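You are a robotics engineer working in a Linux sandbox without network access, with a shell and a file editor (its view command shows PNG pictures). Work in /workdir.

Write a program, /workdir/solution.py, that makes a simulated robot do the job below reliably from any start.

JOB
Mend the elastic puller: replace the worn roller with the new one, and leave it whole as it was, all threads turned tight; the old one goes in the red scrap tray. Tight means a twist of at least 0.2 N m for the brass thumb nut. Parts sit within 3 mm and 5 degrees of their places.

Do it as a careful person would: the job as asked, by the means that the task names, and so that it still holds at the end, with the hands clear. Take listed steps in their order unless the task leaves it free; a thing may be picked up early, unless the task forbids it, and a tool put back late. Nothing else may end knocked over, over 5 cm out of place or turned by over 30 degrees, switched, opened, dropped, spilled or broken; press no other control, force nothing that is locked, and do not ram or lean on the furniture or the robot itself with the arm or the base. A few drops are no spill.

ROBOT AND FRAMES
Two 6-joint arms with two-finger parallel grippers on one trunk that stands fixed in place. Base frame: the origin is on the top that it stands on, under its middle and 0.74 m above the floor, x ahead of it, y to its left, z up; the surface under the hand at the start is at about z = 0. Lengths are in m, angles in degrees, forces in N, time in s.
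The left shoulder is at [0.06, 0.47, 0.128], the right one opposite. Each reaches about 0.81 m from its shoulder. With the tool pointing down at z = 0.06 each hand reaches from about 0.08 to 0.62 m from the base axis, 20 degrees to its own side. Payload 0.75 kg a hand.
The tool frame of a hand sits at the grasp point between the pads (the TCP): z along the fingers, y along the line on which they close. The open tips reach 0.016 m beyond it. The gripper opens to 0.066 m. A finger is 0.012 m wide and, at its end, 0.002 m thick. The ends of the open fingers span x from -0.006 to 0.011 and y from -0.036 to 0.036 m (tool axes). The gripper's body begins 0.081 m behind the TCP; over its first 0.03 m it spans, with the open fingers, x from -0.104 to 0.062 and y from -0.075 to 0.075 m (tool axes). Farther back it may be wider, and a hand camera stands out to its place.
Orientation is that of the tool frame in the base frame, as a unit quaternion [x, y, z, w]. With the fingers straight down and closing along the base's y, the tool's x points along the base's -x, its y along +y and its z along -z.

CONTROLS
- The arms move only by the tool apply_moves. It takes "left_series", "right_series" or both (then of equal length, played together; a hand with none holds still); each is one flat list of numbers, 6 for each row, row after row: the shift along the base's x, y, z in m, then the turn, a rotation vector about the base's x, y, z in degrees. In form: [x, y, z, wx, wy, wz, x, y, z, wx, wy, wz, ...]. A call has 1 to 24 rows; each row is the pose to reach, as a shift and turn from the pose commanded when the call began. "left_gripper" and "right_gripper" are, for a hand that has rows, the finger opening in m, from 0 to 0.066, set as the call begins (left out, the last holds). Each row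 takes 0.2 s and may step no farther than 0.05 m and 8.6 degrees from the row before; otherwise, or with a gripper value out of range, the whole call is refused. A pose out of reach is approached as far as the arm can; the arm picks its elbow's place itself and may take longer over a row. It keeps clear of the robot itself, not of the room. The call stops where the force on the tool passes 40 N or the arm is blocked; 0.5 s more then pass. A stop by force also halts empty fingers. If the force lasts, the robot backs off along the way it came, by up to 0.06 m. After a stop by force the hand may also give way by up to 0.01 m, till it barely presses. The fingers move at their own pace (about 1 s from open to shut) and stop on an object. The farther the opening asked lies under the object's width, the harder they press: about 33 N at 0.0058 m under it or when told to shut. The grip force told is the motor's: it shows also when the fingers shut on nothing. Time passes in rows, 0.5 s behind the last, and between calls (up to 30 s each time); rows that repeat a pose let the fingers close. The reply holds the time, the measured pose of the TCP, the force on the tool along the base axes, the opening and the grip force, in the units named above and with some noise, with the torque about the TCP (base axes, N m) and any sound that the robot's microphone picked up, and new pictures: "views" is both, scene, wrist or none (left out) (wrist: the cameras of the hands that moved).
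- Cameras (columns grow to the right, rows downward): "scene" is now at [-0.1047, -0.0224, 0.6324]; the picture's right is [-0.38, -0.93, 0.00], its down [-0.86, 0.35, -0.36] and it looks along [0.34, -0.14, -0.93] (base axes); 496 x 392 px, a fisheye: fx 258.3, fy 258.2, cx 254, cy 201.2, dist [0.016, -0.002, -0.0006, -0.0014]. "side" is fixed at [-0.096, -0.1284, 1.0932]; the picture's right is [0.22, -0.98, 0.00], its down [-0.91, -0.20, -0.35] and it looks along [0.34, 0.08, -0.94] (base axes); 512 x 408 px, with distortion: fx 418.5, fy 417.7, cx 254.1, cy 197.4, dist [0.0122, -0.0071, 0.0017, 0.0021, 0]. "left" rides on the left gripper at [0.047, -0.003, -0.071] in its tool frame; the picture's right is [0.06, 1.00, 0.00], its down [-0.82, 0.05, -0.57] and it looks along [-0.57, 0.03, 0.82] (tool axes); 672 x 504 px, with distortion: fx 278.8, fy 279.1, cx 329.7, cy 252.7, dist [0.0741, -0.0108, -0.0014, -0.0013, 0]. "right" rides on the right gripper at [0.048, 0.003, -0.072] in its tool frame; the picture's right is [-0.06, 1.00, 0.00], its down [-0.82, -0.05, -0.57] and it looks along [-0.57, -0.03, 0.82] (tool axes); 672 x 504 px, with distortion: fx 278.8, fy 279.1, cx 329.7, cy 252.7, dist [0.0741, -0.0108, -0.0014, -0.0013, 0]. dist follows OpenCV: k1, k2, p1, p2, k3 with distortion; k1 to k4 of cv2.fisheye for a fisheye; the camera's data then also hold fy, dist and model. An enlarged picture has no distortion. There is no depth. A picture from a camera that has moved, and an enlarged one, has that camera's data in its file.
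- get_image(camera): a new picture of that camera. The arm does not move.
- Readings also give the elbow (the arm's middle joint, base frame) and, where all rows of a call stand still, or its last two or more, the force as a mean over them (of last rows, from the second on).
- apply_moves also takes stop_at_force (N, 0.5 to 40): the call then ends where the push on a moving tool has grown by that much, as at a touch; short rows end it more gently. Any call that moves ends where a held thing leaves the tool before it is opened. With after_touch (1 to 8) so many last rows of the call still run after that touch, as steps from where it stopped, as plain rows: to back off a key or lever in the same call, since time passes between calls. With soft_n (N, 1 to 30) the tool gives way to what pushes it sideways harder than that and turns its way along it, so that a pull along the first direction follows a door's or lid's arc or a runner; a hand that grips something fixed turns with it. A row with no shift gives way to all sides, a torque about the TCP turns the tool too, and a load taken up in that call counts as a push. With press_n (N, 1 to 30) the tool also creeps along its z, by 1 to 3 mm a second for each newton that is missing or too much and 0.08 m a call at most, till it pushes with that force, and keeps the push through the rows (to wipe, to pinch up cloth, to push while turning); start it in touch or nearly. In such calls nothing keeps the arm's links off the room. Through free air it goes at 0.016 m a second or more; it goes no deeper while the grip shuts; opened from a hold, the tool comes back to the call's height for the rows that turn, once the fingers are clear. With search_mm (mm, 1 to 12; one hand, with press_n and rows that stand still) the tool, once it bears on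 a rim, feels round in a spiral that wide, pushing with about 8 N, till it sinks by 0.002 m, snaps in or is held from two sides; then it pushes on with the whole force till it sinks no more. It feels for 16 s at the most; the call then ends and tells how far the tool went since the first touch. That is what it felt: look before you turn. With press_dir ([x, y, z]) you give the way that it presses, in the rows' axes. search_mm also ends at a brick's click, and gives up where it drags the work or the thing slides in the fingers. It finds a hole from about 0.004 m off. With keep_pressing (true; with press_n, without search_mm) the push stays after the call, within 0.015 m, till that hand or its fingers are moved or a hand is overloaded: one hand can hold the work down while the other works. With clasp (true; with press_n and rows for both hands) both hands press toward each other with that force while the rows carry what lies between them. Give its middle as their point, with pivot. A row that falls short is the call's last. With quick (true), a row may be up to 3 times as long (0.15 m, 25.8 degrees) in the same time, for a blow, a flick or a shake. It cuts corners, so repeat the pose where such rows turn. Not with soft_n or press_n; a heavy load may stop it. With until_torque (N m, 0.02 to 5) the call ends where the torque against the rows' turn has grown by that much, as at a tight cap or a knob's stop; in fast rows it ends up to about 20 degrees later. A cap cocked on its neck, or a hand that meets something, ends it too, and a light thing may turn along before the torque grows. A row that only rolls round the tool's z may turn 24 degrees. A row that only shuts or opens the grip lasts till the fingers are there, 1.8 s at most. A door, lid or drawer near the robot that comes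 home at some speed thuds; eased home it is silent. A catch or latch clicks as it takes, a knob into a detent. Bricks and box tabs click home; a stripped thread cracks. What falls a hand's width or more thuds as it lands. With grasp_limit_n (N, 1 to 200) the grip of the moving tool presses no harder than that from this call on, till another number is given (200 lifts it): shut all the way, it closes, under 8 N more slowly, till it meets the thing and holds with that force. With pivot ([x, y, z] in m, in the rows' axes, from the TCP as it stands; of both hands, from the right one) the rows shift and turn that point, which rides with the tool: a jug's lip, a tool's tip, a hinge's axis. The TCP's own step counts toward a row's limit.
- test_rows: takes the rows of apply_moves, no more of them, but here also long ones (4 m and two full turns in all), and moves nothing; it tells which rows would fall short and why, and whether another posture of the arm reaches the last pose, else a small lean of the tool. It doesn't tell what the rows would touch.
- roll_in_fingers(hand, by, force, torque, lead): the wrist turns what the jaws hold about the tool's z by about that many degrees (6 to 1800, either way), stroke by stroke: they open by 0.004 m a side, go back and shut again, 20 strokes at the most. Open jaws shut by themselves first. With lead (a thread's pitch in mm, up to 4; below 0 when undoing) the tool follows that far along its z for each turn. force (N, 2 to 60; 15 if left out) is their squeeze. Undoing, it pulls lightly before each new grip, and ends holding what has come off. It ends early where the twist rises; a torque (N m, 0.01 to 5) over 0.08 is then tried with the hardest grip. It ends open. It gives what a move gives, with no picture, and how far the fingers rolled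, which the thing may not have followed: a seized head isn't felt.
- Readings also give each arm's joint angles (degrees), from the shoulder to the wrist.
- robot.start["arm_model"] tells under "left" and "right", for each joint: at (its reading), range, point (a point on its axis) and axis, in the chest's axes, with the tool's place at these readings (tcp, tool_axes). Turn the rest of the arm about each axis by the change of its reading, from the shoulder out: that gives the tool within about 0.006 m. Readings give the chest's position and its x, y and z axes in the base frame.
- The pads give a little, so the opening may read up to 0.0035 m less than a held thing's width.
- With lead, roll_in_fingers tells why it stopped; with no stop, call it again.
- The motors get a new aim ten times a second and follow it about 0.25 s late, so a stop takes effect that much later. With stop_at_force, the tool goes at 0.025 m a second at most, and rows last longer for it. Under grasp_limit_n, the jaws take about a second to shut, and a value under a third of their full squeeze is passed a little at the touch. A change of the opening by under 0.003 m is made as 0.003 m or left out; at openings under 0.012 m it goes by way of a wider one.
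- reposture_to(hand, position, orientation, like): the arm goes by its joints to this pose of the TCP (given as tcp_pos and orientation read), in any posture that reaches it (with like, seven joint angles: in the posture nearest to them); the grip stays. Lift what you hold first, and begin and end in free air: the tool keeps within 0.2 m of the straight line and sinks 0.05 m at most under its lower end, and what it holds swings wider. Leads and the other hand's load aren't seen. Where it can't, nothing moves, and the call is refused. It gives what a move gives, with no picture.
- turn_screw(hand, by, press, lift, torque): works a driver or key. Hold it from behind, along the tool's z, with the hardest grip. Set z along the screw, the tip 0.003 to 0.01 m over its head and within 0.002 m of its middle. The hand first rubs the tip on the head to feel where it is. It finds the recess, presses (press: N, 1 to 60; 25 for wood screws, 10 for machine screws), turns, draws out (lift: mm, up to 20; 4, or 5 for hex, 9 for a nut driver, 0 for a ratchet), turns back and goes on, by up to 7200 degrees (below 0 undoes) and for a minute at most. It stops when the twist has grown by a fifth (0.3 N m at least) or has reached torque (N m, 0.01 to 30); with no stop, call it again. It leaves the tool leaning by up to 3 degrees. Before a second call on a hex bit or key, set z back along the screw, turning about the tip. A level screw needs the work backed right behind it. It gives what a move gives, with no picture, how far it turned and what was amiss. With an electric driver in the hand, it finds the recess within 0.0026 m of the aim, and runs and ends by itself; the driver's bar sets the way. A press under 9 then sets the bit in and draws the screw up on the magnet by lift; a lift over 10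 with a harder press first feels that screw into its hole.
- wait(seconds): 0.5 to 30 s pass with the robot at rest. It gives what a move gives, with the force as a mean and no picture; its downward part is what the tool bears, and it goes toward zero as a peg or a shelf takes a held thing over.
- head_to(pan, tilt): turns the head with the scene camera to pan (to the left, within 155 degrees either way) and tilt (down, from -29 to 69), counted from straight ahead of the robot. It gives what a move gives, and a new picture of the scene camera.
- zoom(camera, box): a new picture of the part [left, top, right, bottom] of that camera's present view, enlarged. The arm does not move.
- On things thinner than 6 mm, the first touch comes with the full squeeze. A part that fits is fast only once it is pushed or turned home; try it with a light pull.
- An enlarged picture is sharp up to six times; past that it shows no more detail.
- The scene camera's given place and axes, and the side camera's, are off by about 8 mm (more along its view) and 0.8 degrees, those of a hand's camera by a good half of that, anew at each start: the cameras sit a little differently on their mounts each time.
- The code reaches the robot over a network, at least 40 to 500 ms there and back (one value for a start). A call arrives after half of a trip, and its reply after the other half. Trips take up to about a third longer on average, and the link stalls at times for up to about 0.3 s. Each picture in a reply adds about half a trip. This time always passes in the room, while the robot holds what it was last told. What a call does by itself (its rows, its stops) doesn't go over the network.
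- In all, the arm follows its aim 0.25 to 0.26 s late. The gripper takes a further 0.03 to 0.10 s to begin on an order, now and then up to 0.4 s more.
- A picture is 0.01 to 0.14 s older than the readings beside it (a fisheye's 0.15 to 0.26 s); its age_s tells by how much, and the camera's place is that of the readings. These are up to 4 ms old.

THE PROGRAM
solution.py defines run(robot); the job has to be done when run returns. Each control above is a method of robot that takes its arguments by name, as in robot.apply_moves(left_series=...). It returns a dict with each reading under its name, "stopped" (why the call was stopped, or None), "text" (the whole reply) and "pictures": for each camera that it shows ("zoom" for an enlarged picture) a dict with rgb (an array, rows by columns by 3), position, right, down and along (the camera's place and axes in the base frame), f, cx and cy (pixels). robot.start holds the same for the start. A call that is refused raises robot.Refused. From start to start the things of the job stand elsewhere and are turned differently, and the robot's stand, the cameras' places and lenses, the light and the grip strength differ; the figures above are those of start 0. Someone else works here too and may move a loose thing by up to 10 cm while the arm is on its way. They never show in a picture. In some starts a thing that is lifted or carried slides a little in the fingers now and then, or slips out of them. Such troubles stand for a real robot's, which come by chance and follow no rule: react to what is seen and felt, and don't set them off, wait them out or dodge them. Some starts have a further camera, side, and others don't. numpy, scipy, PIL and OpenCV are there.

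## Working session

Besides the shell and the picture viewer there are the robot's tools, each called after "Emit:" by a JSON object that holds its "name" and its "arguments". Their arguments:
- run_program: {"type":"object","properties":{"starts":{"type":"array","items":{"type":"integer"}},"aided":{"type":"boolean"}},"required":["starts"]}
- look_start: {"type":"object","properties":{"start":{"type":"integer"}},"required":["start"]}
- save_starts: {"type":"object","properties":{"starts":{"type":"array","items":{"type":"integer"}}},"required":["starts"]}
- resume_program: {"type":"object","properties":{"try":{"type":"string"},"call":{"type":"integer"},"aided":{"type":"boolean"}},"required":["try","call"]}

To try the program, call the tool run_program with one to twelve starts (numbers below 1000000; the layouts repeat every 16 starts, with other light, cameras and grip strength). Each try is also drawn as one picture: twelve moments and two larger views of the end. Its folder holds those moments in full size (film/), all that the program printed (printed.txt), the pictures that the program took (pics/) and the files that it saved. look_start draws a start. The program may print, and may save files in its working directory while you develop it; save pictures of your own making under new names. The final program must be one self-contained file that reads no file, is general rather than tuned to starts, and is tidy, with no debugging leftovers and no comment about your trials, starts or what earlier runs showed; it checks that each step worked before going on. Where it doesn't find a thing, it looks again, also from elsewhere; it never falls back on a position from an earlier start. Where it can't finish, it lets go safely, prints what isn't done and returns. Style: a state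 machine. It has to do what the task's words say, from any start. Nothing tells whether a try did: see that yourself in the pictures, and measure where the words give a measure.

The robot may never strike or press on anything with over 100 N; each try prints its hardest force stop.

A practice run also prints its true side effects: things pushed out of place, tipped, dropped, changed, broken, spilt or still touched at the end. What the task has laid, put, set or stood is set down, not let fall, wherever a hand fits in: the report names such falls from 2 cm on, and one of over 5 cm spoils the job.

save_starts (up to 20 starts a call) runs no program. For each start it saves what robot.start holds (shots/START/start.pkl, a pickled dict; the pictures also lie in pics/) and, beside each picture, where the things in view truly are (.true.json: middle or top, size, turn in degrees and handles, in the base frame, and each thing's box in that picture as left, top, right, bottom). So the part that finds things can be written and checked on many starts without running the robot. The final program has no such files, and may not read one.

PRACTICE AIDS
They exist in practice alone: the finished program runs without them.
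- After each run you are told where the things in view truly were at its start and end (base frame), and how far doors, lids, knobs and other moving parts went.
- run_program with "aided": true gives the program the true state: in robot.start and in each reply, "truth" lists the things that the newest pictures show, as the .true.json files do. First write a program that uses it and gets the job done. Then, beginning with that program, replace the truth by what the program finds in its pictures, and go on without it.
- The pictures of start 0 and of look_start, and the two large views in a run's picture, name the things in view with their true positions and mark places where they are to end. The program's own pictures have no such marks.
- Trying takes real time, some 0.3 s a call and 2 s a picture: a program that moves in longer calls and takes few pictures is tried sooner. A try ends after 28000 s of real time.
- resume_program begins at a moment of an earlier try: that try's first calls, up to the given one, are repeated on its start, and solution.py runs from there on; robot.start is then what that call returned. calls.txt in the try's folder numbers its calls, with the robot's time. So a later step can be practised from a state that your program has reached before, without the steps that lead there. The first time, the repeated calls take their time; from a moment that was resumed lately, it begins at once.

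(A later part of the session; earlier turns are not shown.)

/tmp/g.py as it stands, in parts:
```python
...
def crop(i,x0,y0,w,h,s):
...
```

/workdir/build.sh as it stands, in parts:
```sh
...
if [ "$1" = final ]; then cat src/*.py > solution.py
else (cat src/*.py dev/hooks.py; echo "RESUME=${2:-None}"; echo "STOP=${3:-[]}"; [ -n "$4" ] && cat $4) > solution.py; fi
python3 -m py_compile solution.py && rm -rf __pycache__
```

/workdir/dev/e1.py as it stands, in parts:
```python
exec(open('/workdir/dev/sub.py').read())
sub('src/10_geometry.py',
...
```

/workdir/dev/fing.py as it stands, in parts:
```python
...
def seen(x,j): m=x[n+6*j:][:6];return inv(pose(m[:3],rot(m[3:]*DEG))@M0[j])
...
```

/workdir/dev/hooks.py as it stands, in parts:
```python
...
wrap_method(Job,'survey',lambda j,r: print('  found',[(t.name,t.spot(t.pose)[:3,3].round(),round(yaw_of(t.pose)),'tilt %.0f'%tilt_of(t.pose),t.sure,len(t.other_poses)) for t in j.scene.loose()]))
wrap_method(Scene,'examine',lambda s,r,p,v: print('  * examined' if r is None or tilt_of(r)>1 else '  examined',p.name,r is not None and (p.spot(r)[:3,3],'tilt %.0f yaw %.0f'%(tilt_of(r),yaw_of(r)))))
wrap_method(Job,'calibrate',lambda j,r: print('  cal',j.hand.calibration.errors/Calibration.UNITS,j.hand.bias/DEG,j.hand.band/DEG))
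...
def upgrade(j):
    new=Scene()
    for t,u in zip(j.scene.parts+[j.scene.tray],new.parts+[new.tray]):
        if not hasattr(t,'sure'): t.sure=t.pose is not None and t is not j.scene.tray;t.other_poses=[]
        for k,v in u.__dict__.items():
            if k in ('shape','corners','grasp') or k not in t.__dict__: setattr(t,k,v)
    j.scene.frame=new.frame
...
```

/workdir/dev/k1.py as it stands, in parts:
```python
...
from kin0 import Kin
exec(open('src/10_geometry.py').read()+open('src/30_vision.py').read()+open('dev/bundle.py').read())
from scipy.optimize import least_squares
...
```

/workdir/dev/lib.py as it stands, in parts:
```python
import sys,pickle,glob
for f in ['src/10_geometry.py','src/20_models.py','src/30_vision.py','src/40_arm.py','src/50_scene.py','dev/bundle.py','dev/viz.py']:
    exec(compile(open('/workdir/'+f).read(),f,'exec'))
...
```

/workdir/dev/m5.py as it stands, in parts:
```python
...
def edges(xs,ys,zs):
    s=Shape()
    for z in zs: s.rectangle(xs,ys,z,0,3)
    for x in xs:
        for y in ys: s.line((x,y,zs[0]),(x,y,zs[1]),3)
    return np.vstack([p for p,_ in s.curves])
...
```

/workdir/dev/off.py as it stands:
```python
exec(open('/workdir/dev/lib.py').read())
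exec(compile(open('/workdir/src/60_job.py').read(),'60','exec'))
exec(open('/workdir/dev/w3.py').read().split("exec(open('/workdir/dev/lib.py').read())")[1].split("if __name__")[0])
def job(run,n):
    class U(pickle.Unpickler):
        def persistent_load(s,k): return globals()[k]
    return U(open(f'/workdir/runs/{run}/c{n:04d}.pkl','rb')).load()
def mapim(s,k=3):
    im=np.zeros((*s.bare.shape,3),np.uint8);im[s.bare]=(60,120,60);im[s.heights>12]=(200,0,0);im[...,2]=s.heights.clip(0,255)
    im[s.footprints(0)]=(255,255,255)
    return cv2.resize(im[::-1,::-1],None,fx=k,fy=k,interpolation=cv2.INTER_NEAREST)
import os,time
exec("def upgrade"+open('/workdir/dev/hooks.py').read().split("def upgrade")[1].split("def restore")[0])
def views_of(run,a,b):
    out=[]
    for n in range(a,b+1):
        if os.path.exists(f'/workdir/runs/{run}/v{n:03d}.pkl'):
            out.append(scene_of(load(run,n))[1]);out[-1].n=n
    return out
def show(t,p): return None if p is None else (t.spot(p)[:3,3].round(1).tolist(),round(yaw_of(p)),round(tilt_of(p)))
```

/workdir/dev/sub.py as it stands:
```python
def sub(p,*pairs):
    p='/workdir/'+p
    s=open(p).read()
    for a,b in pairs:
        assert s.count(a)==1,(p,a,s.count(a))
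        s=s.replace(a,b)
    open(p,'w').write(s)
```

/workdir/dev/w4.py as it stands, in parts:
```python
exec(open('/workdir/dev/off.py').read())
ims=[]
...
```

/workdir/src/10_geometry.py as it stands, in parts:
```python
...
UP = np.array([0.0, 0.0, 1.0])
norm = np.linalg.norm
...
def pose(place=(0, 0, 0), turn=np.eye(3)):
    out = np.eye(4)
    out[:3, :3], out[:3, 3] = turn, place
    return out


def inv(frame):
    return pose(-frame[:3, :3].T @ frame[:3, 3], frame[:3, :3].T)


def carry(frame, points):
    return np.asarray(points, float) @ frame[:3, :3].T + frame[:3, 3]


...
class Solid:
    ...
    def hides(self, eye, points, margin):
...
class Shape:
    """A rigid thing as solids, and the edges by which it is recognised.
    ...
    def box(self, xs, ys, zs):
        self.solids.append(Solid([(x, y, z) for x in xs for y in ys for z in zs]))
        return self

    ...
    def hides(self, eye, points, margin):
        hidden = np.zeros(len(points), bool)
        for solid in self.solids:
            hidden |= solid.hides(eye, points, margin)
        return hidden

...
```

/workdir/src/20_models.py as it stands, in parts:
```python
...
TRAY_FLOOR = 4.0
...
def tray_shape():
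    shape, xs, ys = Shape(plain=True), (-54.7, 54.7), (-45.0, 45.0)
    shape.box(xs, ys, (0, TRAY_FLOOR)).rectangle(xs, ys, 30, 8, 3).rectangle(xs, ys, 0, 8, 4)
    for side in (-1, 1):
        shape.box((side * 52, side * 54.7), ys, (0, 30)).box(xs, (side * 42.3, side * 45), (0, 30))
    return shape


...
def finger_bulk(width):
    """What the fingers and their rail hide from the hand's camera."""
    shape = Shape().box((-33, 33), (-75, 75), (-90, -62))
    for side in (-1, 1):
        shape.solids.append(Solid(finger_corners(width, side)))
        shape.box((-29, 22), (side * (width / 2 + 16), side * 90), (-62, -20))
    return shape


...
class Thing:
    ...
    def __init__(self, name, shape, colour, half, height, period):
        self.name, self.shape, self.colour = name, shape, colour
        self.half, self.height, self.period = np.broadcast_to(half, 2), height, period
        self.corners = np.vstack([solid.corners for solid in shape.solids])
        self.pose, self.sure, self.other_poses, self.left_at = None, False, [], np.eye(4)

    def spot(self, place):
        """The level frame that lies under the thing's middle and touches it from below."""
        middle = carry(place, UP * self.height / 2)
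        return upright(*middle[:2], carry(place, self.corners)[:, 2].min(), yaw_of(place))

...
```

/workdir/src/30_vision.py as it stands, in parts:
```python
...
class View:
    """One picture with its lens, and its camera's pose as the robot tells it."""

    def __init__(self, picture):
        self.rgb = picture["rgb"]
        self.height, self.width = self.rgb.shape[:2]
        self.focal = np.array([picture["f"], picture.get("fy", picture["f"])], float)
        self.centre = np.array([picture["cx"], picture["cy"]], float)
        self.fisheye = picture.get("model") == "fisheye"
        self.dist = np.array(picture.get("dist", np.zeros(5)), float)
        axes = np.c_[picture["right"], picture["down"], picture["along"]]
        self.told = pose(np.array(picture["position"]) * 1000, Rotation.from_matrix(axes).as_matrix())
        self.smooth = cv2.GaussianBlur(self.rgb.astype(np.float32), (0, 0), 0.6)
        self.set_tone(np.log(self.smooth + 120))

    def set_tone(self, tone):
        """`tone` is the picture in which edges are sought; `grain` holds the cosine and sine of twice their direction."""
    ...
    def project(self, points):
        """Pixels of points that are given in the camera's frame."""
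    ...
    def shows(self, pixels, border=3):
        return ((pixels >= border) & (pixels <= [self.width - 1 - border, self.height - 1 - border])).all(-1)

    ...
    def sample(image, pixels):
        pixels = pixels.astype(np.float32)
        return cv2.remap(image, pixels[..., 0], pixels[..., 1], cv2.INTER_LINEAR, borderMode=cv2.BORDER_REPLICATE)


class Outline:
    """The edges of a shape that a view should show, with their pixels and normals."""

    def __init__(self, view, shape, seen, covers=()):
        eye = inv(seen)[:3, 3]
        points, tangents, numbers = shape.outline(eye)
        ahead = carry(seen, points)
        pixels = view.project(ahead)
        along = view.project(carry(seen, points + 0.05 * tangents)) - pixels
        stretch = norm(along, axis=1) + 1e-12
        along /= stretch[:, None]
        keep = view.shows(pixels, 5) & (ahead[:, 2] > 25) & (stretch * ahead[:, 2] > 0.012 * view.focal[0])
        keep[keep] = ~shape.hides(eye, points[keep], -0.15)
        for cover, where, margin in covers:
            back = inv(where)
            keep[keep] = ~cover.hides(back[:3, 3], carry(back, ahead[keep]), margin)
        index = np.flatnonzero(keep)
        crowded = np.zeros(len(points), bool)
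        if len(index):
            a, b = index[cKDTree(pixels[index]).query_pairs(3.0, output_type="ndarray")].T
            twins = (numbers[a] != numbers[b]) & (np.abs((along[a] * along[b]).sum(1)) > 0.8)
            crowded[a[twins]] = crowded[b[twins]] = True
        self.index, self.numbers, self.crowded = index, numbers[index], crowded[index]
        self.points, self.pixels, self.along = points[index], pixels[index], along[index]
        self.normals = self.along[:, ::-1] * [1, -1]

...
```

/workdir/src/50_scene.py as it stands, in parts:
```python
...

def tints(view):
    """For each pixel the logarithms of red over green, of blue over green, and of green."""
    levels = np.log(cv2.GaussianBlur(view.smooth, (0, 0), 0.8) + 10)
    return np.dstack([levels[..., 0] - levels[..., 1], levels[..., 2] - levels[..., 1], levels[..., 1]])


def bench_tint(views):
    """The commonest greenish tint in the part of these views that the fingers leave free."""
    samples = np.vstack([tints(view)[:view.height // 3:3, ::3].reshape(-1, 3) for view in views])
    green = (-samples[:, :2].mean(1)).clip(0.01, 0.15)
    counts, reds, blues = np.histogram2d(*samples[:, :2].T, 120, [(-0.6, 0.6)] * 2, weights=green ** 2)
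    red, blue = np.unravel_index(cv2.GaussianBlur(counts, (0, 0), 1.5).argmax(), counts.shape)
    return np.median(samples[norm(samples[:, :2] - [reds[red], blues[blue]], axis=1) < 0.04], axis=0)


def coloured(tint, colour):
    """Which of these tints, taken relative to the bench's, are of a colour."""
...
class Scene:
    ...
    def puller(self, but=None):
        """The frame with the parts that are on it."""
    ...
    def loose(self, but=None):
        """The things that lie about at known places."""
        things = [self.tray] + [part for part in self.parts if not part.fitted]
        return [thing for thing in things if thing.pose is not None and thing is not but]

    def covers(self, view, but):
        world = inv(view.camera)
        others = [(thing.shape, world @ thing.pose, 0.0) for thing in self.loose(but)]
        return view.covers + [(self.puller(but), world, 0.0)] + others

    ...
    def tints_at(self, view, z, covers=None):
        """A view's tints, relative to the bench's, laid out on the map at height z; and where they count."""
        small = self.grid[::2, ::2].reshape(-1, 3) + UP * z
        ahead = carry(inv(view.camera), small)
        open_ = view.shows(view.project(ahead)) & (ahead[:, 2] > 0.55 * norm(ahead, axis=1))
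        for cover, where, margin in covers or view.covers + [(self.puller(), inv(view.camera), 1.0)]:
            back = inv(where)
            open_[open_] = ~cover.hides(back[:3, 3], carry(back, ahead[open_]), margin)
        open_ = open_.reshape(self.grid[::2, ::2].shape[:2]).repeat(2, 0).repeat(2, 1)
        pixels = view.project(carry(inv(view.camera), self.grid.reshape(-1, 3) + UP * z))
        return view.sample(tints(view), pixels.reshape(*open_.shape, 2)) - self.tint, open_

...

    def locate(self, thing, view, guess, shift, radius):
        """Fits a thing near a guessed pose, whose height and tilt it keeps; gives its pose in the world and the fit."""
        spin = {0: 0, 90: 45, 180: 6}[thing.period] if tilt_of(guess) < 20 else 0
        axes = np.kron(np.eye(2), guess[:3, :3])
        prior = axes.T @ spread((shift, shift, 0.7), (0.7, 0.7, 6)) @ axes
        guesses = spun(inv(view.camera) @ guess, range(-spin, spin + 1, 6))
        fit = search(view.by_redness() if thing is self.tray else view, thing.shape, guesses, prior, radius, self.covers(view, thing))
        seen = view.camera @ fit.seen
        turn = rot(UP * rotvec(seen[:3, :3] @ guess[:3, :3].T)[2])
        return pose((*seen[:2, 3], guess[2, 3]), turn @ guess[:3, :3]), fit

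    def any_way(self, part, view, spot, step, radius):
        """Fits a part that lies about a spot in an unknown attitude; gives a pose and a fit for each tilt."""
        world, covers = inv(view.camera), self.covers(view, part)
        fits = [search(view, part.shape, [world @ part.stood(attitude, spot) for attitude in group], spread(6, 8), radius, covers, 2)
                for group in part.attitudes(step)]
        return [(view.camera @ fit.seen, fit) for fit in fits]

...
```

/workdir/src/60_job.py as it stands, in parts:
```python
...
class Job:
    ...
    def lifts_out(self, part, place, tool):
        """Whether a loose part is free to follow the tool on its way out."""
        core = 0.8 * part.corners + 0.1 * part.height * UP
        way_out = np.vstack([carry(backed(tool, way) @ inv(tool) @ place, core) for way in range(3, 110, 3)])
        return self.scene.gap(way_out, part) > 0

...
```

View /tmp/m.png

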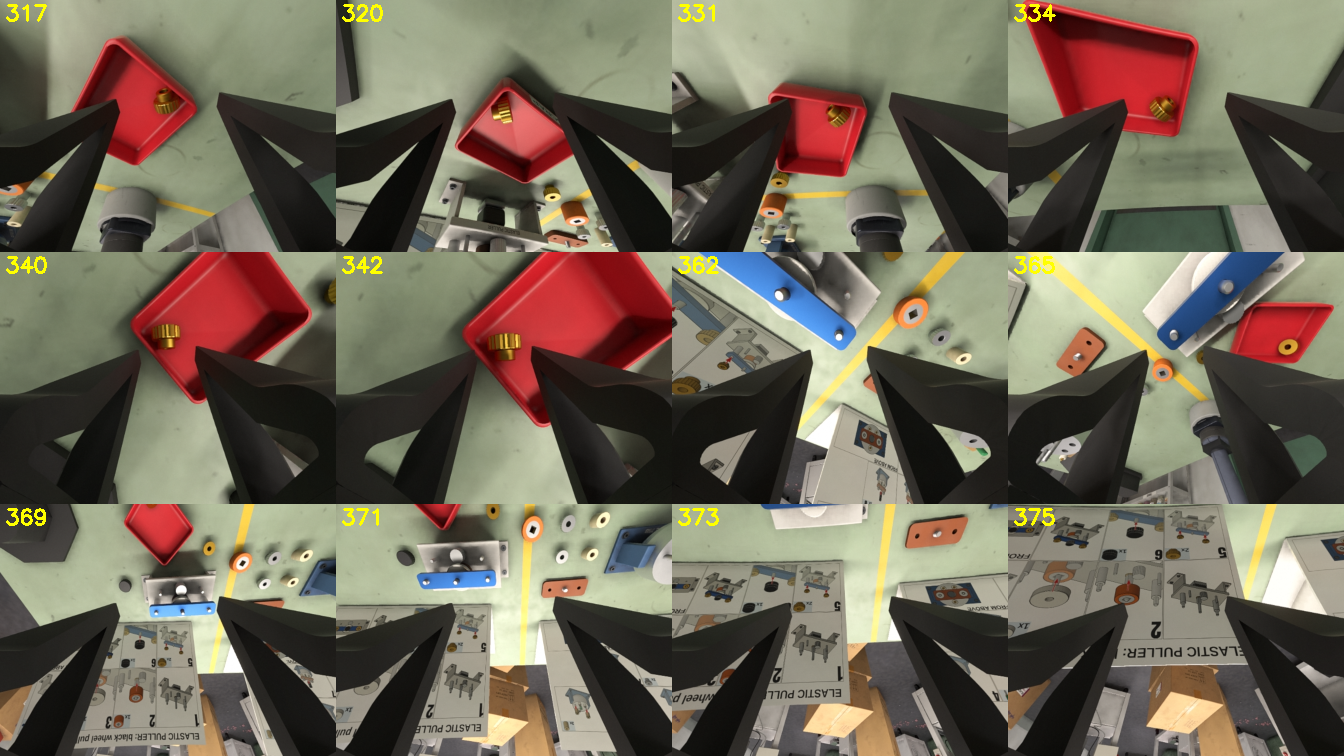

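```bash
cd /workdir && cat > dev/exams.py <<'E'
exec(open('/workdir/dev/off.py').read())
def exams(pattern):
    out=[]
    for f in sorted(glob.glob(f'/workdir/runs/{pattern}/log.txt')):
        run=f.split('/')[-2];cur=None
        for l in open(f):
            if l.startswith('=='):
                if cur and len(cur['looks'])>=2 and 'ok' in cur: out.append(cur)
                cur=dict(run=run,n=int(l.split()[1]),looks=[]) if ' examine ' in l and 'END' not in l else None
            elif cur is not None:
                if l.startswith('  look'): cur['looks'].append(int(l.split()[1]))
                if 'examined' in l: cur['ok']='False' not in l;cur['line']=l.strip()
    return out
def cut(v,at,r=45,size=140,label=''):
    c=carry(inv(v.camera),[at]);px=v.project(c)[0].astype(int);r=int(np.clip(r*v.focal[0]/c[0,2],20,200))
    im=cv2.getRectSubPix(v.rgb[:,:,::-1].copy(),(2*r,2*r),(float(px[0]),float(px[1])))
    return cv2.putText(cv2.resize(im,(size,size),interpolation=cv2.INTER_AREA),label,(2,12),0,.4,(0,255,255),1)
def tile(ims,k):
    ims=ims+[ims[0]*0]*(-len(ims)%k)
    cv2.imwrite('/tmp/m.png',np.vstack([np.hstack(ims[i:i+k]) for i in range(0,len(ims),k)]))
E
cat > /tmp/a.py <<'E'
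exec(open('/workdir/dev/exams.py').read())
ims=[];seen=[]
for e in exams('032*'):
    if e['ok']: continue
    j=job(e['run'],e['n']);p=j.part;at=carry(p.pose,UP*p.height/2)
    if any(r==e['run'] and norm(a-at)<12 for r,a in seen): continue
    seen.append((e['run'],at))
    print(e['run'][-3:],e['n'],p.name,show(p,p.pose))
    for k in e['looks'][-2:]: ims.append(cut(views_of(e['run'],k,k)[0],at,label=f"{e['run'][-3:]} {e['n']}"))
tile(ims,8)
E
python3 /tmp/a.py
```

```text
201 1202 new roller ([55.0, 153.3, -9.9], 93, 55)
202 460 hand wheel ([-65.3, -62.3, -1.5], 0, 3)
202 468 hand wheel ([-53.4, -30.3, 109.9], -1, 81)
202 474 hand wheel ([-19.9, -35.9, 112.6], -111, 87)
202 480 hand wheel ([34.0, -55.9, 116.1], -23, 55)
203 298 left thumb nut ([-41.3, 58.0, 52.6], 176, 66)
203 306 left thumb nut ([-44.0, 26.8, 114.4], 95, 48)
203 388 left thumb nut ([-94.5, 125.2, 4.4], -92, 125)
203 395 left thumb nut ([-71.6, 62.8, 64.2], 70, 45)
203 402 left thumb nut ([-26.7, 49.1, 108.4], -93, 126)
203 435 left thumb nut ([24.2, 64.5, 53.7], 0, 78)
203 449 left thumb nut ([-40.4, 73.2, 67.5], 90, 52)
203 456 left thumb nut ([-28.6, 17.7, 94.0], -162, 86)
208 35 new roller ([-13.8, 125.8, 1.4], 30, 1)
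208 43 new roller ([64.3, 179.8, -0.6], 94, 52)
208 50 new roller ([54.7, 52.8, 118.7], -1, 81)
208 56 new roller ([9.8, 88.6, 109.5], 1, 64)
209 742 left thumb nut ([-135.4, 43.6, 0.5], 162, 101)
209 750 left thumb nut ([-49.0, 11.9, 107.6], -93, 136)
209 757 left thumb nut ([-40.1, 61.5, 63.0], -108, 132)
209 764 left thumb nut ([-23.4, 34.4, 99.0], 108, 50)
209 811 left thumb nut ([29.6, 55.3, 101.3], 75, 53)
209 897 left thumb nut ([47.3, 124.1, 1.1], -94, 135)
209 1031 left thumb nut ([231.6, 52.1, -2.8], 180, 46)
209 1037 left thumb nut ([-48.4, 25.2, 104.8], -73, 131)
209 1107 left thumb nut ([-30.5, 81.2, 51.6], 0, 121)
209 1172 left thumb nut ([33.4, 55.6, 109.4], -92, 123)
209 1178 left thumb nut ([-23.0, 56.9, 107.2], -92, 123)
209 1246 left thumb nut ([-31.3, 35.2, 111.7], 94, 48)
209 1316 left thumb nut ([-12.8, 64.2, 65.1], 93, 49)
209 1469 left thumb nut ([-104.4, 50.5, 4.0], 150, 60)
209 1848 left thumb nut ([13.8, 77.1, 66.5], 93, 57)
209 1856 left thumb nut ([-60.2, 54.8, 66.9], -94, 136)
```

View /tmp/m.png

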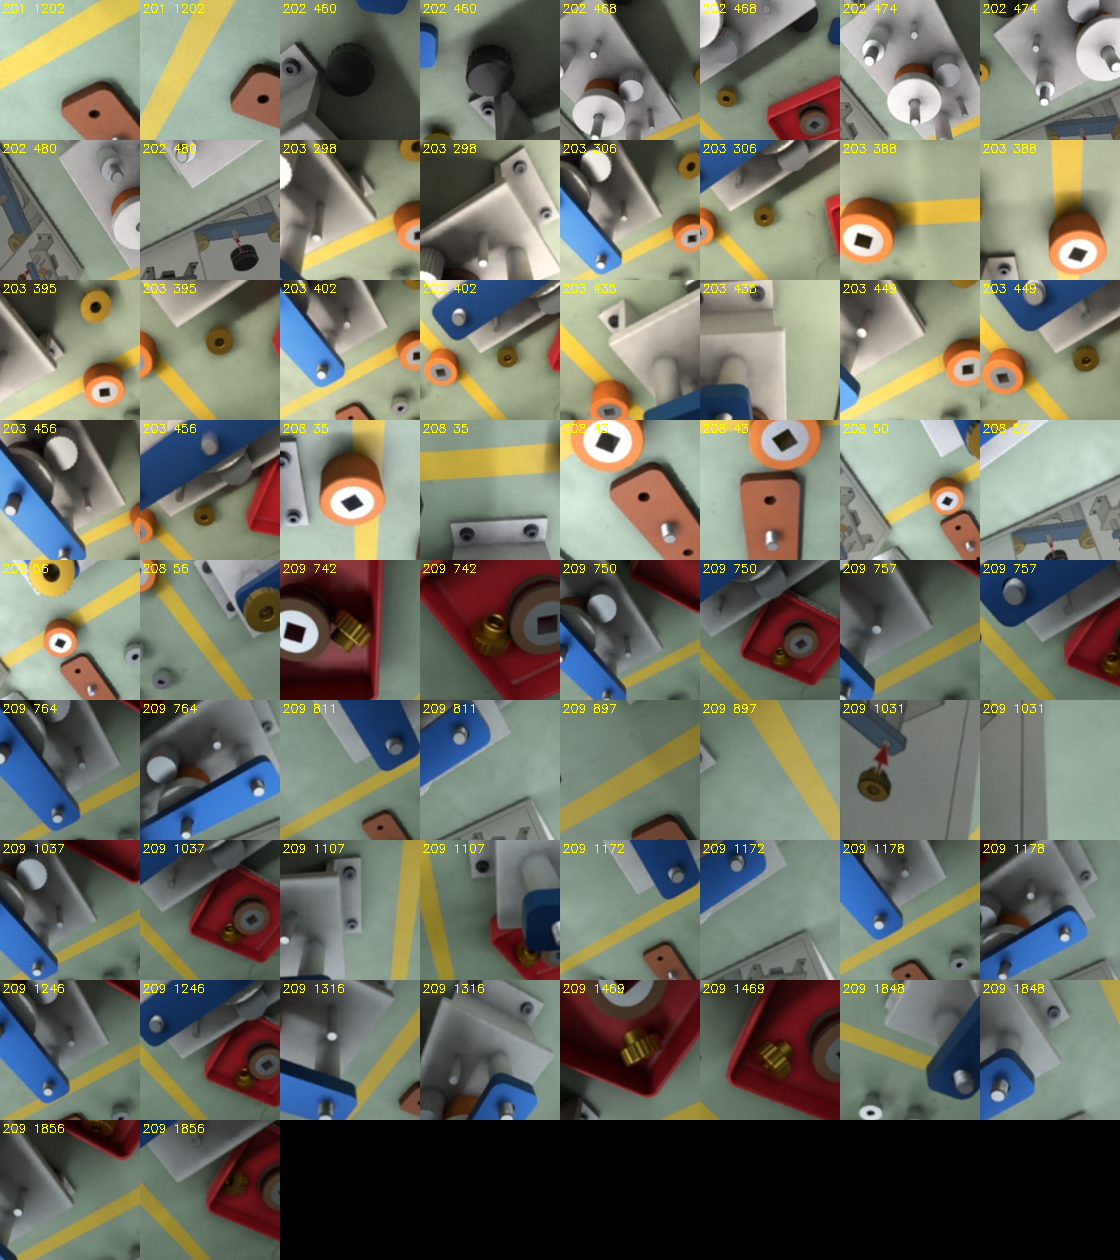

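```bash
cd /workdir && cat > /tmp/a.py <<'E'
exec(open('/workdir/dev/exams.py').read())
ims=[]
for e in exams('032*'):
    if (e['run'][-3:],e['n']) not in (('202',460),('209',742),('209',1469),('209',1654),('203',327)): continue
    j=job(e['run'],e['n']);p=j.part;s=j.scene
    for k in e['looks'][-2:]:
        v=views_of(e['run'],k,k)[0]
        r=sorted(s.any_way(p,v,p.spot(p.pose),15,35),key=lambda r:-r[1].count*r[1].share)
        print(e['run'][-3:],k,[(show(p,a),'%.2f %d'%(f.share,f.count)) for a,f in r[:2]])
        ims.append(cv2.resize(crop(v,r[0][1],pad=12),(300,300)))
tile(ims,4)
E
python3 /tmp/a.py; cat dev/viz.py
```

```text
202 465 [(([-65.3, -62.6, -0.1], 52, 1), '0.77 123'), (([-65.0, -62.2, -2.9], 0, 179), '0.66 96')]
202 468 [(([-65.3, -62.3, -1.5], 0, 0), '0.00 0'), (([-65.3, -62.3, -1.5], 0, 15), '0.00 0')]
import cv2, numpy as np
def draw(view,items,box=None,s=3,gamma=0.7):
    """items: list of (pixels, hits or None)"""
    x0,y0,x1,y1=box or (0,0,view.width,view.height)
    im=view.rgb[y0:y1,x0:x1]; im=(255*(im/255.)**gamma).astype(np.uint8)
    im=np.ascontiguousarray(cv2.resize(im,None,fx=s,fy=s,interpolation=cv2.INTER_CUBIC))
    for px,h in items:
        for i,(u,v) in enumerate(px):
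            c=(0,255,255) if h is None else ((0,255,0) if h[i]>0.3 else (255,0,0))
            if abs(u)<5000 and abs(v)<5000: cv2.circle(im,(int(((u-x0+.5)*s-.5)*16),int(((v-y0+.5)*s-.5)*16)),14 if s>1.5 else 8,c,-1,cv2.LINE_AA,4)
    return im
def sheet(ims,cols,out='/tmp/m.png'):
    h=max(i.shape[0] for i in ims);w=max(i.shape[1] for i in ims)
    M=np.zeros((h*((len(ims)+cols-1)//cols),w*cols,3),np.uint8)
    for k,i in enumerate(ims): M[k//cols*h:k//cols*h+i.shape[0],k%cols*w:k%cols*w+i.shape[1]]=i
    cv2.imwrite(out,M[:,:,::-1])
def ticks(im,box,s,step=20):
    x0,y0,x1,y1=box
    for x in range(-(-x0//step)*step,x1,step):
        X=int((x-x0+.5)*s); cv2.line(im,(X,0),(X,8),(255,0,0)); cv2.putText(im,str(x),(X-12,20),0,.4,(255,0,0))
    for y in range(-(-y0//step)*step,y1,step):
        Y=int((y-y0+.5)*s); cv2.line(im,(0,Y),(8,Y),(255,0,0)); cv2.putText(im,str(y),(10,Y+4),0,.4,(255,0,0))
    return imTraceback (most recent call last):
  File "/tmp/a.py", line 10, in <module>
    ims.append(cv2.resize(crop(v,r[0][1],pad=12),(300,300)))
                          ~~~~^^^^^^^^^^^^^^^^^^
  File "<string>", line 12, in crop
AttributeError: 'Fit' object has no attribute 'outline'
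```

View /tmp/m.png

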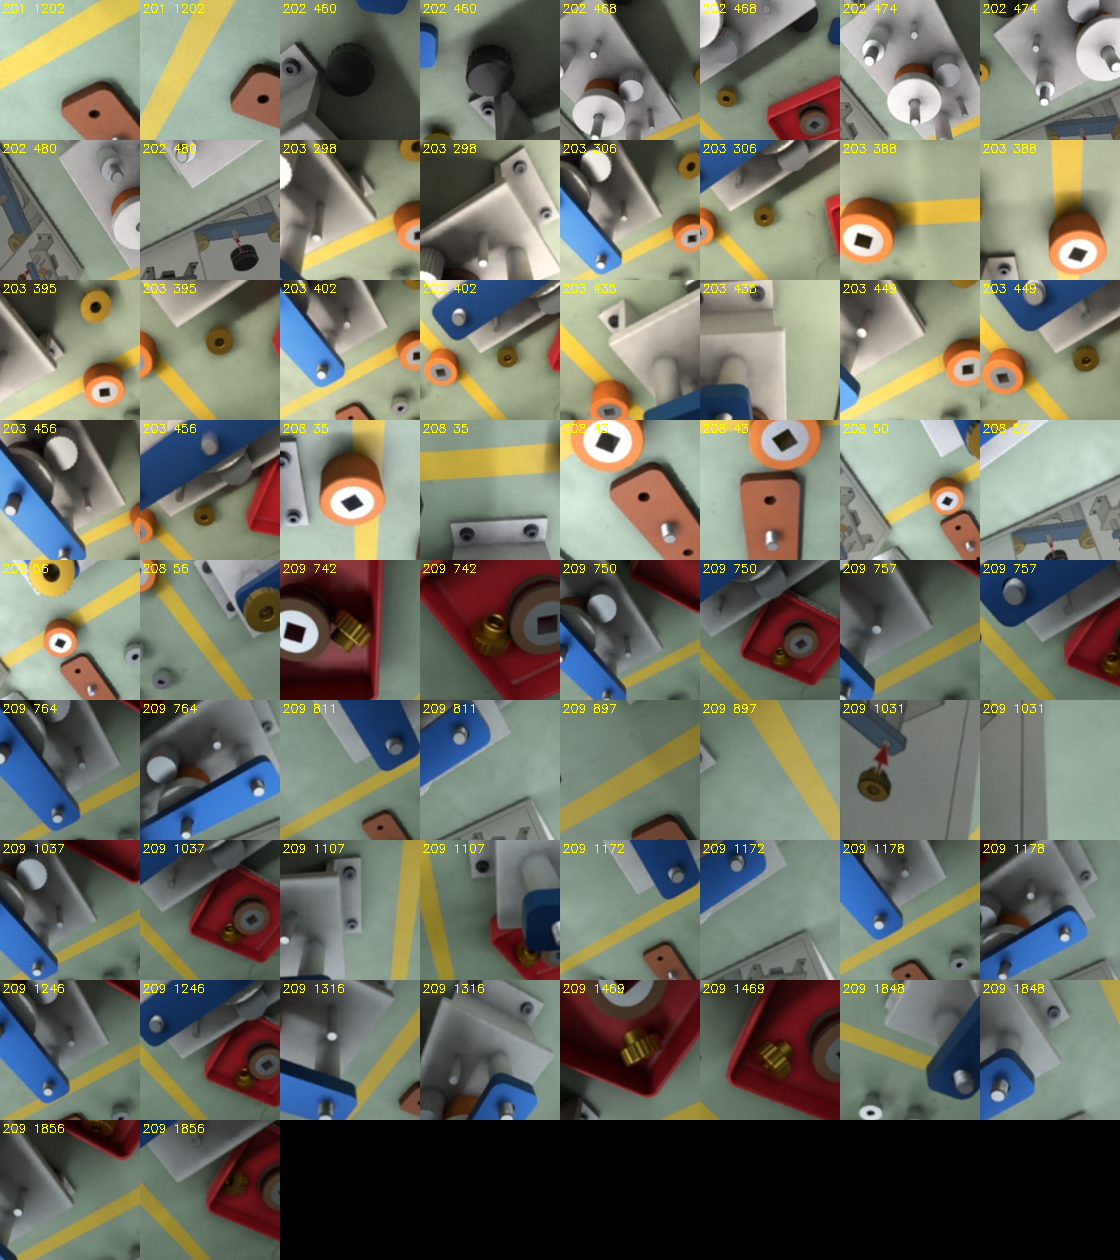

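```bash
cd /workdir && cat > /tmp/a.py <<'E'
exec(open('/workdir/dev/exams.py').read())
ims=[]
for e in exams('032*'):
    if (e['run'][-3:],e['n']) not in (('202',460),('209',742),('209',1469),('209',1654),('203',327)): continue
    j=job(e['run'],e['n']);p=j.part;s=j.scene
    for k in e['looks'][-2:]:
        v=views_of(e['run'],k,k)[0]
        r=sorted(s.any_way(p,v,p.spot(p.pose),15,35),key=lambda r:-r[1].count*r[1].share)
        print(e['run'][-3:],k,[(show(p,a),'%.2f %d'%(f.share,f.count)) for a,f in r[:2]])
        if r[0][1].count: ims.append(cv2.resize(crop(v,r[0][1],pad=12),(300,300))[:,:,::-1])
        else:
            pts=carry(inv(v.camera)@p.pose,p.corners);print('cam',v.camera[:3,3],[c.hides(inv(w)[:3,3],carry(inv(w),pts),m).mean() for c,w,m in s.covers(v,p)],[t.name for t in s.loose(p)])
            ims.append(cv2.resize(v.rgb[:,:,::-1],(300,300)))
tile(ims,4)
E
python3 /tmp/a.py
```

```text
202 465 [(([-65.3, -62.6, -0.1], 52, 1), '0.77 123'), (([-65.0, -62.2, -2.9], 0, 179), '0.66 96')]
202 468 [(([-65.3, -62.3, -1.5], 0, 0), '0.00 0'), (([-65.3, -62.3, -1.5], 0, 15), '0.00 0')]
cam [-148.12  -11.24  128.74] [np.float64(1.0), np.float64(0.0), np.float64(0.0), np.float64(0.0), np.float64(0.0), np.float64(0.0), np.float64(0.0)] ['scrap tray', 'right thumb nut', 'left thumb nut', 'bridge', 'worn roller']
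203 331 [(([-190.4, -51.0, 3.1], 130, 86), '0.68 129'), (([-203.1, -61.2, 36.4], -11, 107), '0.67 109')]
203 334 [(([-190.8, -51.8, 3.5], 130, 88), '0.71 135'), (([-195.5, -60.8, 12.8], -104, 80), '0.65 96')]
209 747 [(([-133.3, 42.3, 2.1], 162, 111), '0.82 99'), (([-134.2, 42.4, 3.6], 163, 107), '0.72 83')]
209 750 [(([-135.5, 42.8, 0.7], 163, 114), '0.60 110'), (([-135.5, 42.8, 0.6], 163, 114), '0.59 110')]
209 1473 [(([-107.6, 55.2, -3.1], 147, 175), '0.50 83'), (([-107.2, 63.9, 14.4], 92, 66), '0.45 74')]
209 1476 [(([-103.1, 61.5, 26.0], 118, 54), '0.61 90'), (([-101.7, 65.1, 18.6], -59, 126), '0.58 92')]
209 1659 [(([-99.3, 46.3, 1.7], 31, 63), '0.90 135'), (([-99.0, 45.7, 1.9], 34, 63), '0.87 130')]
209 1662 [(([-98.9, 44.9, 3.8], 34, 60), '0.78 131'), (([-98.9, 44.9, 3.6], 34, 60), '0.78 132')]
```

View /tmp/m.png

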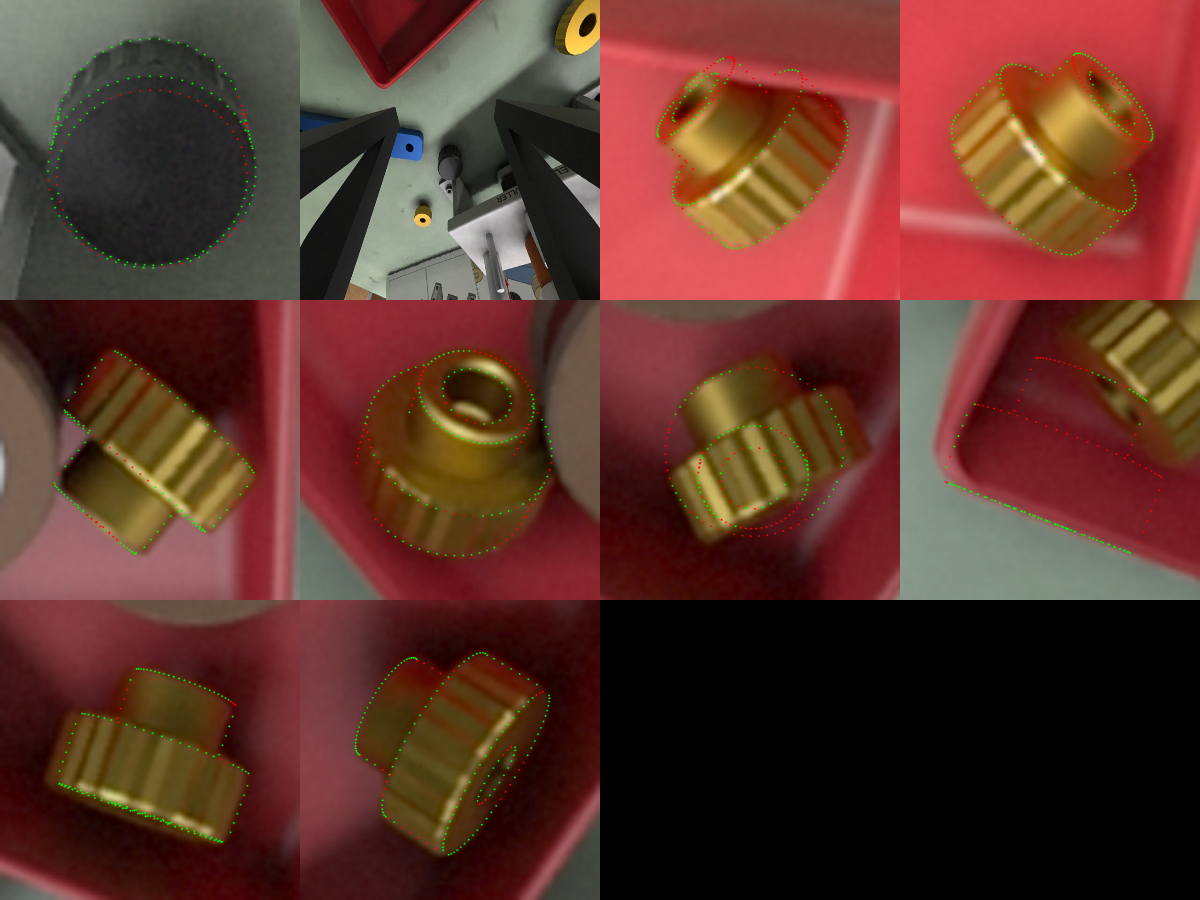

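```bash
cd /workdir && cp -r src dev/src_033 && cat dev/sub.py && cat > /tmp/e.py <<'E'
exec(open('/workdir/dev/sub.py').read())
sub('src/20_models.py',
('''    """What the fingers and their rail hide from the hand's camera."""
    shape = Shape().box((-33, 33), (-75, 75), (-90, -62))
''','''    """What the fingers hide from the hand's camera."""
    shape = Shape()
'''),
('shape.box(xs, ys, (0, TRAY_FLOOR))','shape.box(xs, ys, (0, 0.5))'),
('''        self.corners = np.vstack([solid.corners for solid in shape.solids])
''','''        self.corners = np.vstack([solid.corners for solid in shape.solids])
        self.core = 0.8 * self.corners + 0.1 * height * UP
'''))
sub('src/50_scene.py',
('''    def locate(self, thing, view, guess, shift, radius):''','''    def colour_share(self, thing, place, views):
        """How much of what these views would show of a thing at a place has its colour."""
        right, total = 0, 0
        for view in views:
            ahead = carry(inv(view.camera) @ place, thing.core)
            pixels = view.project(ahead)
            open_ = view.shows(pixels) & (ahead[:, 2] > 25) & ~covered(ahead, self.covers(view, thing))
            right += (coloured(view.sample(view.tints, pixels[None])[0] - self.tint, thing.colour) & open_).sum()
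            total += open_.sum()
        return right / max(total, 5)

    def borne_out(self, thing, view, fit):
        """Whether a fit has enough edges. Brass mirrors what is round it, so fewer will do where the colour is right."""
        return fit.sound or (fit.share > 0.75 * fit.enough and self.colour_share(thing, view.camera @ fit.seen, [view]) > 0.6)

    def locate(self, thing, view, guess, shift, radius):'''),
('''        for cover, where, margin in covers or view.covers + [(self.puller(), inv(view.camera), 1.0)]:
            back = inv(where)
            open_[open_] = ~cover.hides(back[:3, 3], carry(back, ahead[open_]), margin)
''','''        open_[open_] = ~covered(ahead[open_], covers or view.covers + [(self.puller(), inv(view.camera), 1.0)])
'''),
('view.sample(tints(view), pixels.reshape','view.sample(view.tints, pixels.reshape'),
('tints(view)[:view.height','view.tints[:view.height'),
('''def tints(view):
    """For each pixel the logarithms of red over green, of blue over green, and of green."""
    levels = np.log(cv2.GaussianBlur(view.smooth, (0, 0), 0.8) + 10)
    return np.dstack([levels[..., 0] - levels[..., 1], levels[..., 2] - levels[..., 1], levels[..., 1]])


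''',''))
sub('src/30_vision.py',
('''    """One picture with its lens, and its camera's pose as the robot tells it."""
''','''    """One picture with its lens, and its camera's pose as the robot tells it.

    `tints` holds for each pixel the logarithms of red over green, of blue over green, and of green.
    """
'''),
('''        self.set_tone(np.log(self.smooth + 120))
''','''        red, green, blue = np.moveaxis(np.log(cv2.GaussianBlur(self.smooth, (0, 0), 0.8) + 10), 2, 0)
        self.tints = np.dstack([red - green, blue - green, green])
        self.set_tone(np.log(self.smooth + 120))
'''),
('''class Outline:''','''def covered(points, covers):
    """Which of these points in the camera's frame lie behind a cover: a shape, its pose in that frame, and a margin."""
    hidden = np.zeros(len(points), bool)
    for shape, where, margin in covers:
        back = inv(where)
        hidden[~hidden] = shape.hides(back[:3, 3], carry(back, points[~hidden]), margin)
    return hidden


class Outline:'''),
('''        for cover, where, margin in covers:
            back = inv(where)
            keep[keep] = ~cover.hides(back[:3, 3], carry(back, ahead[keep]), margin)
''','''        keep[keep] = ~covered(ahead[keep], covers)
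'''))
sub('src/60_job.py',
('''        core = 0.8 * part.corners + 0.1 * part.height * UP
''',''),('@ inv(tool) @ place, core)','@ inv(tool) @ place, part.core)'))
sub('dev/hooks.py',("if k in ('shape','corners','grasp')","if k in ('shape','corners','core','grasp')"))
E
python3 /tmp/e.py && cat > /tmp/a.py <<'E'
exec(open('/workdir/dev/exams.py').read())
import re
rows={}
for e in exams('0[23]*'):
    try: j=job(e['run'],e['n'])
    except Exception as x: continue
    upgrade(j);p=j.part;s=j.scene
    vs=[views_of(e['run'],k,k)[0] for k in e['looks'][-2:]]
    key=(e['run'][-3:],p.name,e['ok'],tuple((p.pose[:3,3]//15)))
    if key in rows: continue
    place=p.pose
    if e['ok']:
        nxt=job(e['run'],int(next(l for l in open(f"runs/{e['run']}/log.txt") if l.startswith('==') and int(l.split()[1])>e['n']).split()[1]));place=nxt.part.pose
    rows[key]=(e['n'],[round(s.colour_share(p,place,[v]),2) for v in vs])
for name in sorted({k[1][-6:] for k in rows}):
    for ok in (True,False): print(name,ok,' '.join(f"{k[0]}:{r[1][0]:.1f},{r[1][1]:.1f}" for k,r in rows.items() if k[1][-6:]==name and k[2]==ok))
E
python3 /tmp/a.py
```

```text
def sub(p,*pairs):
    p='/workdir/'+p
    s=open(p).read()
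    for a,b in pairs:
        assert s.count(a)==1,(p,a,s.count(a))
        s=s.replace(a,b)
    open(p,'w').write(s)Traceback (most recent call last):
  File "/tmp/a.py", line 14, in <module>
    rows[key]=(e['n'],[round(s.colour_share(p,place,[v]),2) for v in vs])
                             ~~~~~~~~~~~~~~^^^^^^^^^^^^^
  File "src/50_scene.py", line 183, in colour_share
    ahead = carry(inv(view.camera) @ place, thing.core)
                  ~~~~~~~~~~~~~~~~~^~~~~~~
ValueError: matmul: Input operand 1 does not have enough dimensions (has 0, gufunc core with signature (n?,k),(k,m?)->(n?,m?) requires 1)
```

```bash
cd /workdir && sed -i 's/^    rows\[key\]=/    if place is None: continue\n    rows[key]=/' /tmp/a.py && python3 /tmp/a.py
```

```text
 wheel True 200:0.0,0.0 202:0.0,0.0 204:0.0,0.0 211:0.0,0.0
 wheel False 202:0.9,0.9 202:0.5,0.0 202:0.2,0.4 202:0.0,0.4
bridge True 202:0.0,0.0 208:1.0,0.8 210:1.0,1.0
bridge False 
flange True 200:1.0,1.0 204:1.0,1.0 204:0.9,0.9 204:0.9,1.0 204:0.9,1.0 204:1.0,1.0 204:1.0,0.9 211:1.0,1.0
flange False 
mb nut True t98:0.5,0.7 t98:0.5,0.8 t98:1.0,1.0 100:0.9,0.9 100:1.0,1.0 200:0.9,1.0 200:1.0,0.9 200:1.0,1.0 200:1.0,1.0 200:1.0,1.0 203:0.6,0.5 203:0.5,0.7 203:0.2,0.3 203:0.2,0.2 203:0.7,0.5 203:0.7,0.3 203:0.7,0.3 203:0.7,0.3 203:0.7,0.3 203:0.7,0.7 203:0.7,0.3 203:0.7,0.4 203:0.7,0.4 203:0.7,0.3 203:0.7,0.4 203:0.7,0.8 203:0.7,0.8 203:0.7,0.8 203:0.7,0.7 203:0.7,0.7 203:0.7,0.7 203:0.7,0.7 203:0.7,0.8 203:0.7,0.8 203:0.7,0.8 203:0.7,0.8 203:0.7,0.8 204:1.0,1.0 204:0.0,0.0 204:0.0,0.0 205:1.0,1.0 205:1.0,1.0 208:1.0,0.9 208:1.0,1.0 208:1.0,1.0 208:1.0,1.0 208:0.0,0.0 208:0.5,1.0 208:1.0,1.0 209:1.0,1.0 209:0.7,0.5 209:0.3,1.0 209:0.6,0.6 209:0.8,0.5 209:0.8,0.5 209:0.6,0.7 209:0.8,0.3 210:0.5,1.0 210:0.7,1.0 210:1.0,0.9 210:1.0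,1.0 210:1.0,1.0 210:0.9,1.0 210:0.6,1.0 211:1.0,1.0
mb nut False 203:0.0,0.0 203:0.0,0.3 203:0.6,0.2 203:0.0,0.3 203:0.0,0.2 203:0.0,0.0 203:0.0,0.0 203:0.0,0.1 209:0.4,0.4 209:0.0,0.0 209:0.0,0.0 209:0.0,0.0 209:0.0,0.0 209:0.5,0.5 209:0.6,0.5 209:0.0,0.0 209:0.5,0.1 209:0.0,0.0 209:0.0,0.0 209:0.6,0.6 209:0.0,0.0 209:0.0,0.0 209:0.2,0.0 209:0.2,0.0 209:0.0,0.0 209:0.6,0.4 209:0.0,0.0 209:0.5,0.6 209:0.8,0.0 209:0.0,0.0
roller True t99:0.8,0.7 202:0.0,0.0 209:0.8,0.8
roller False 201:0.0,0.0 208:0.8,0.0 208:0.5,0.9 208:0.1,0.0 208:0.2,0.0
```

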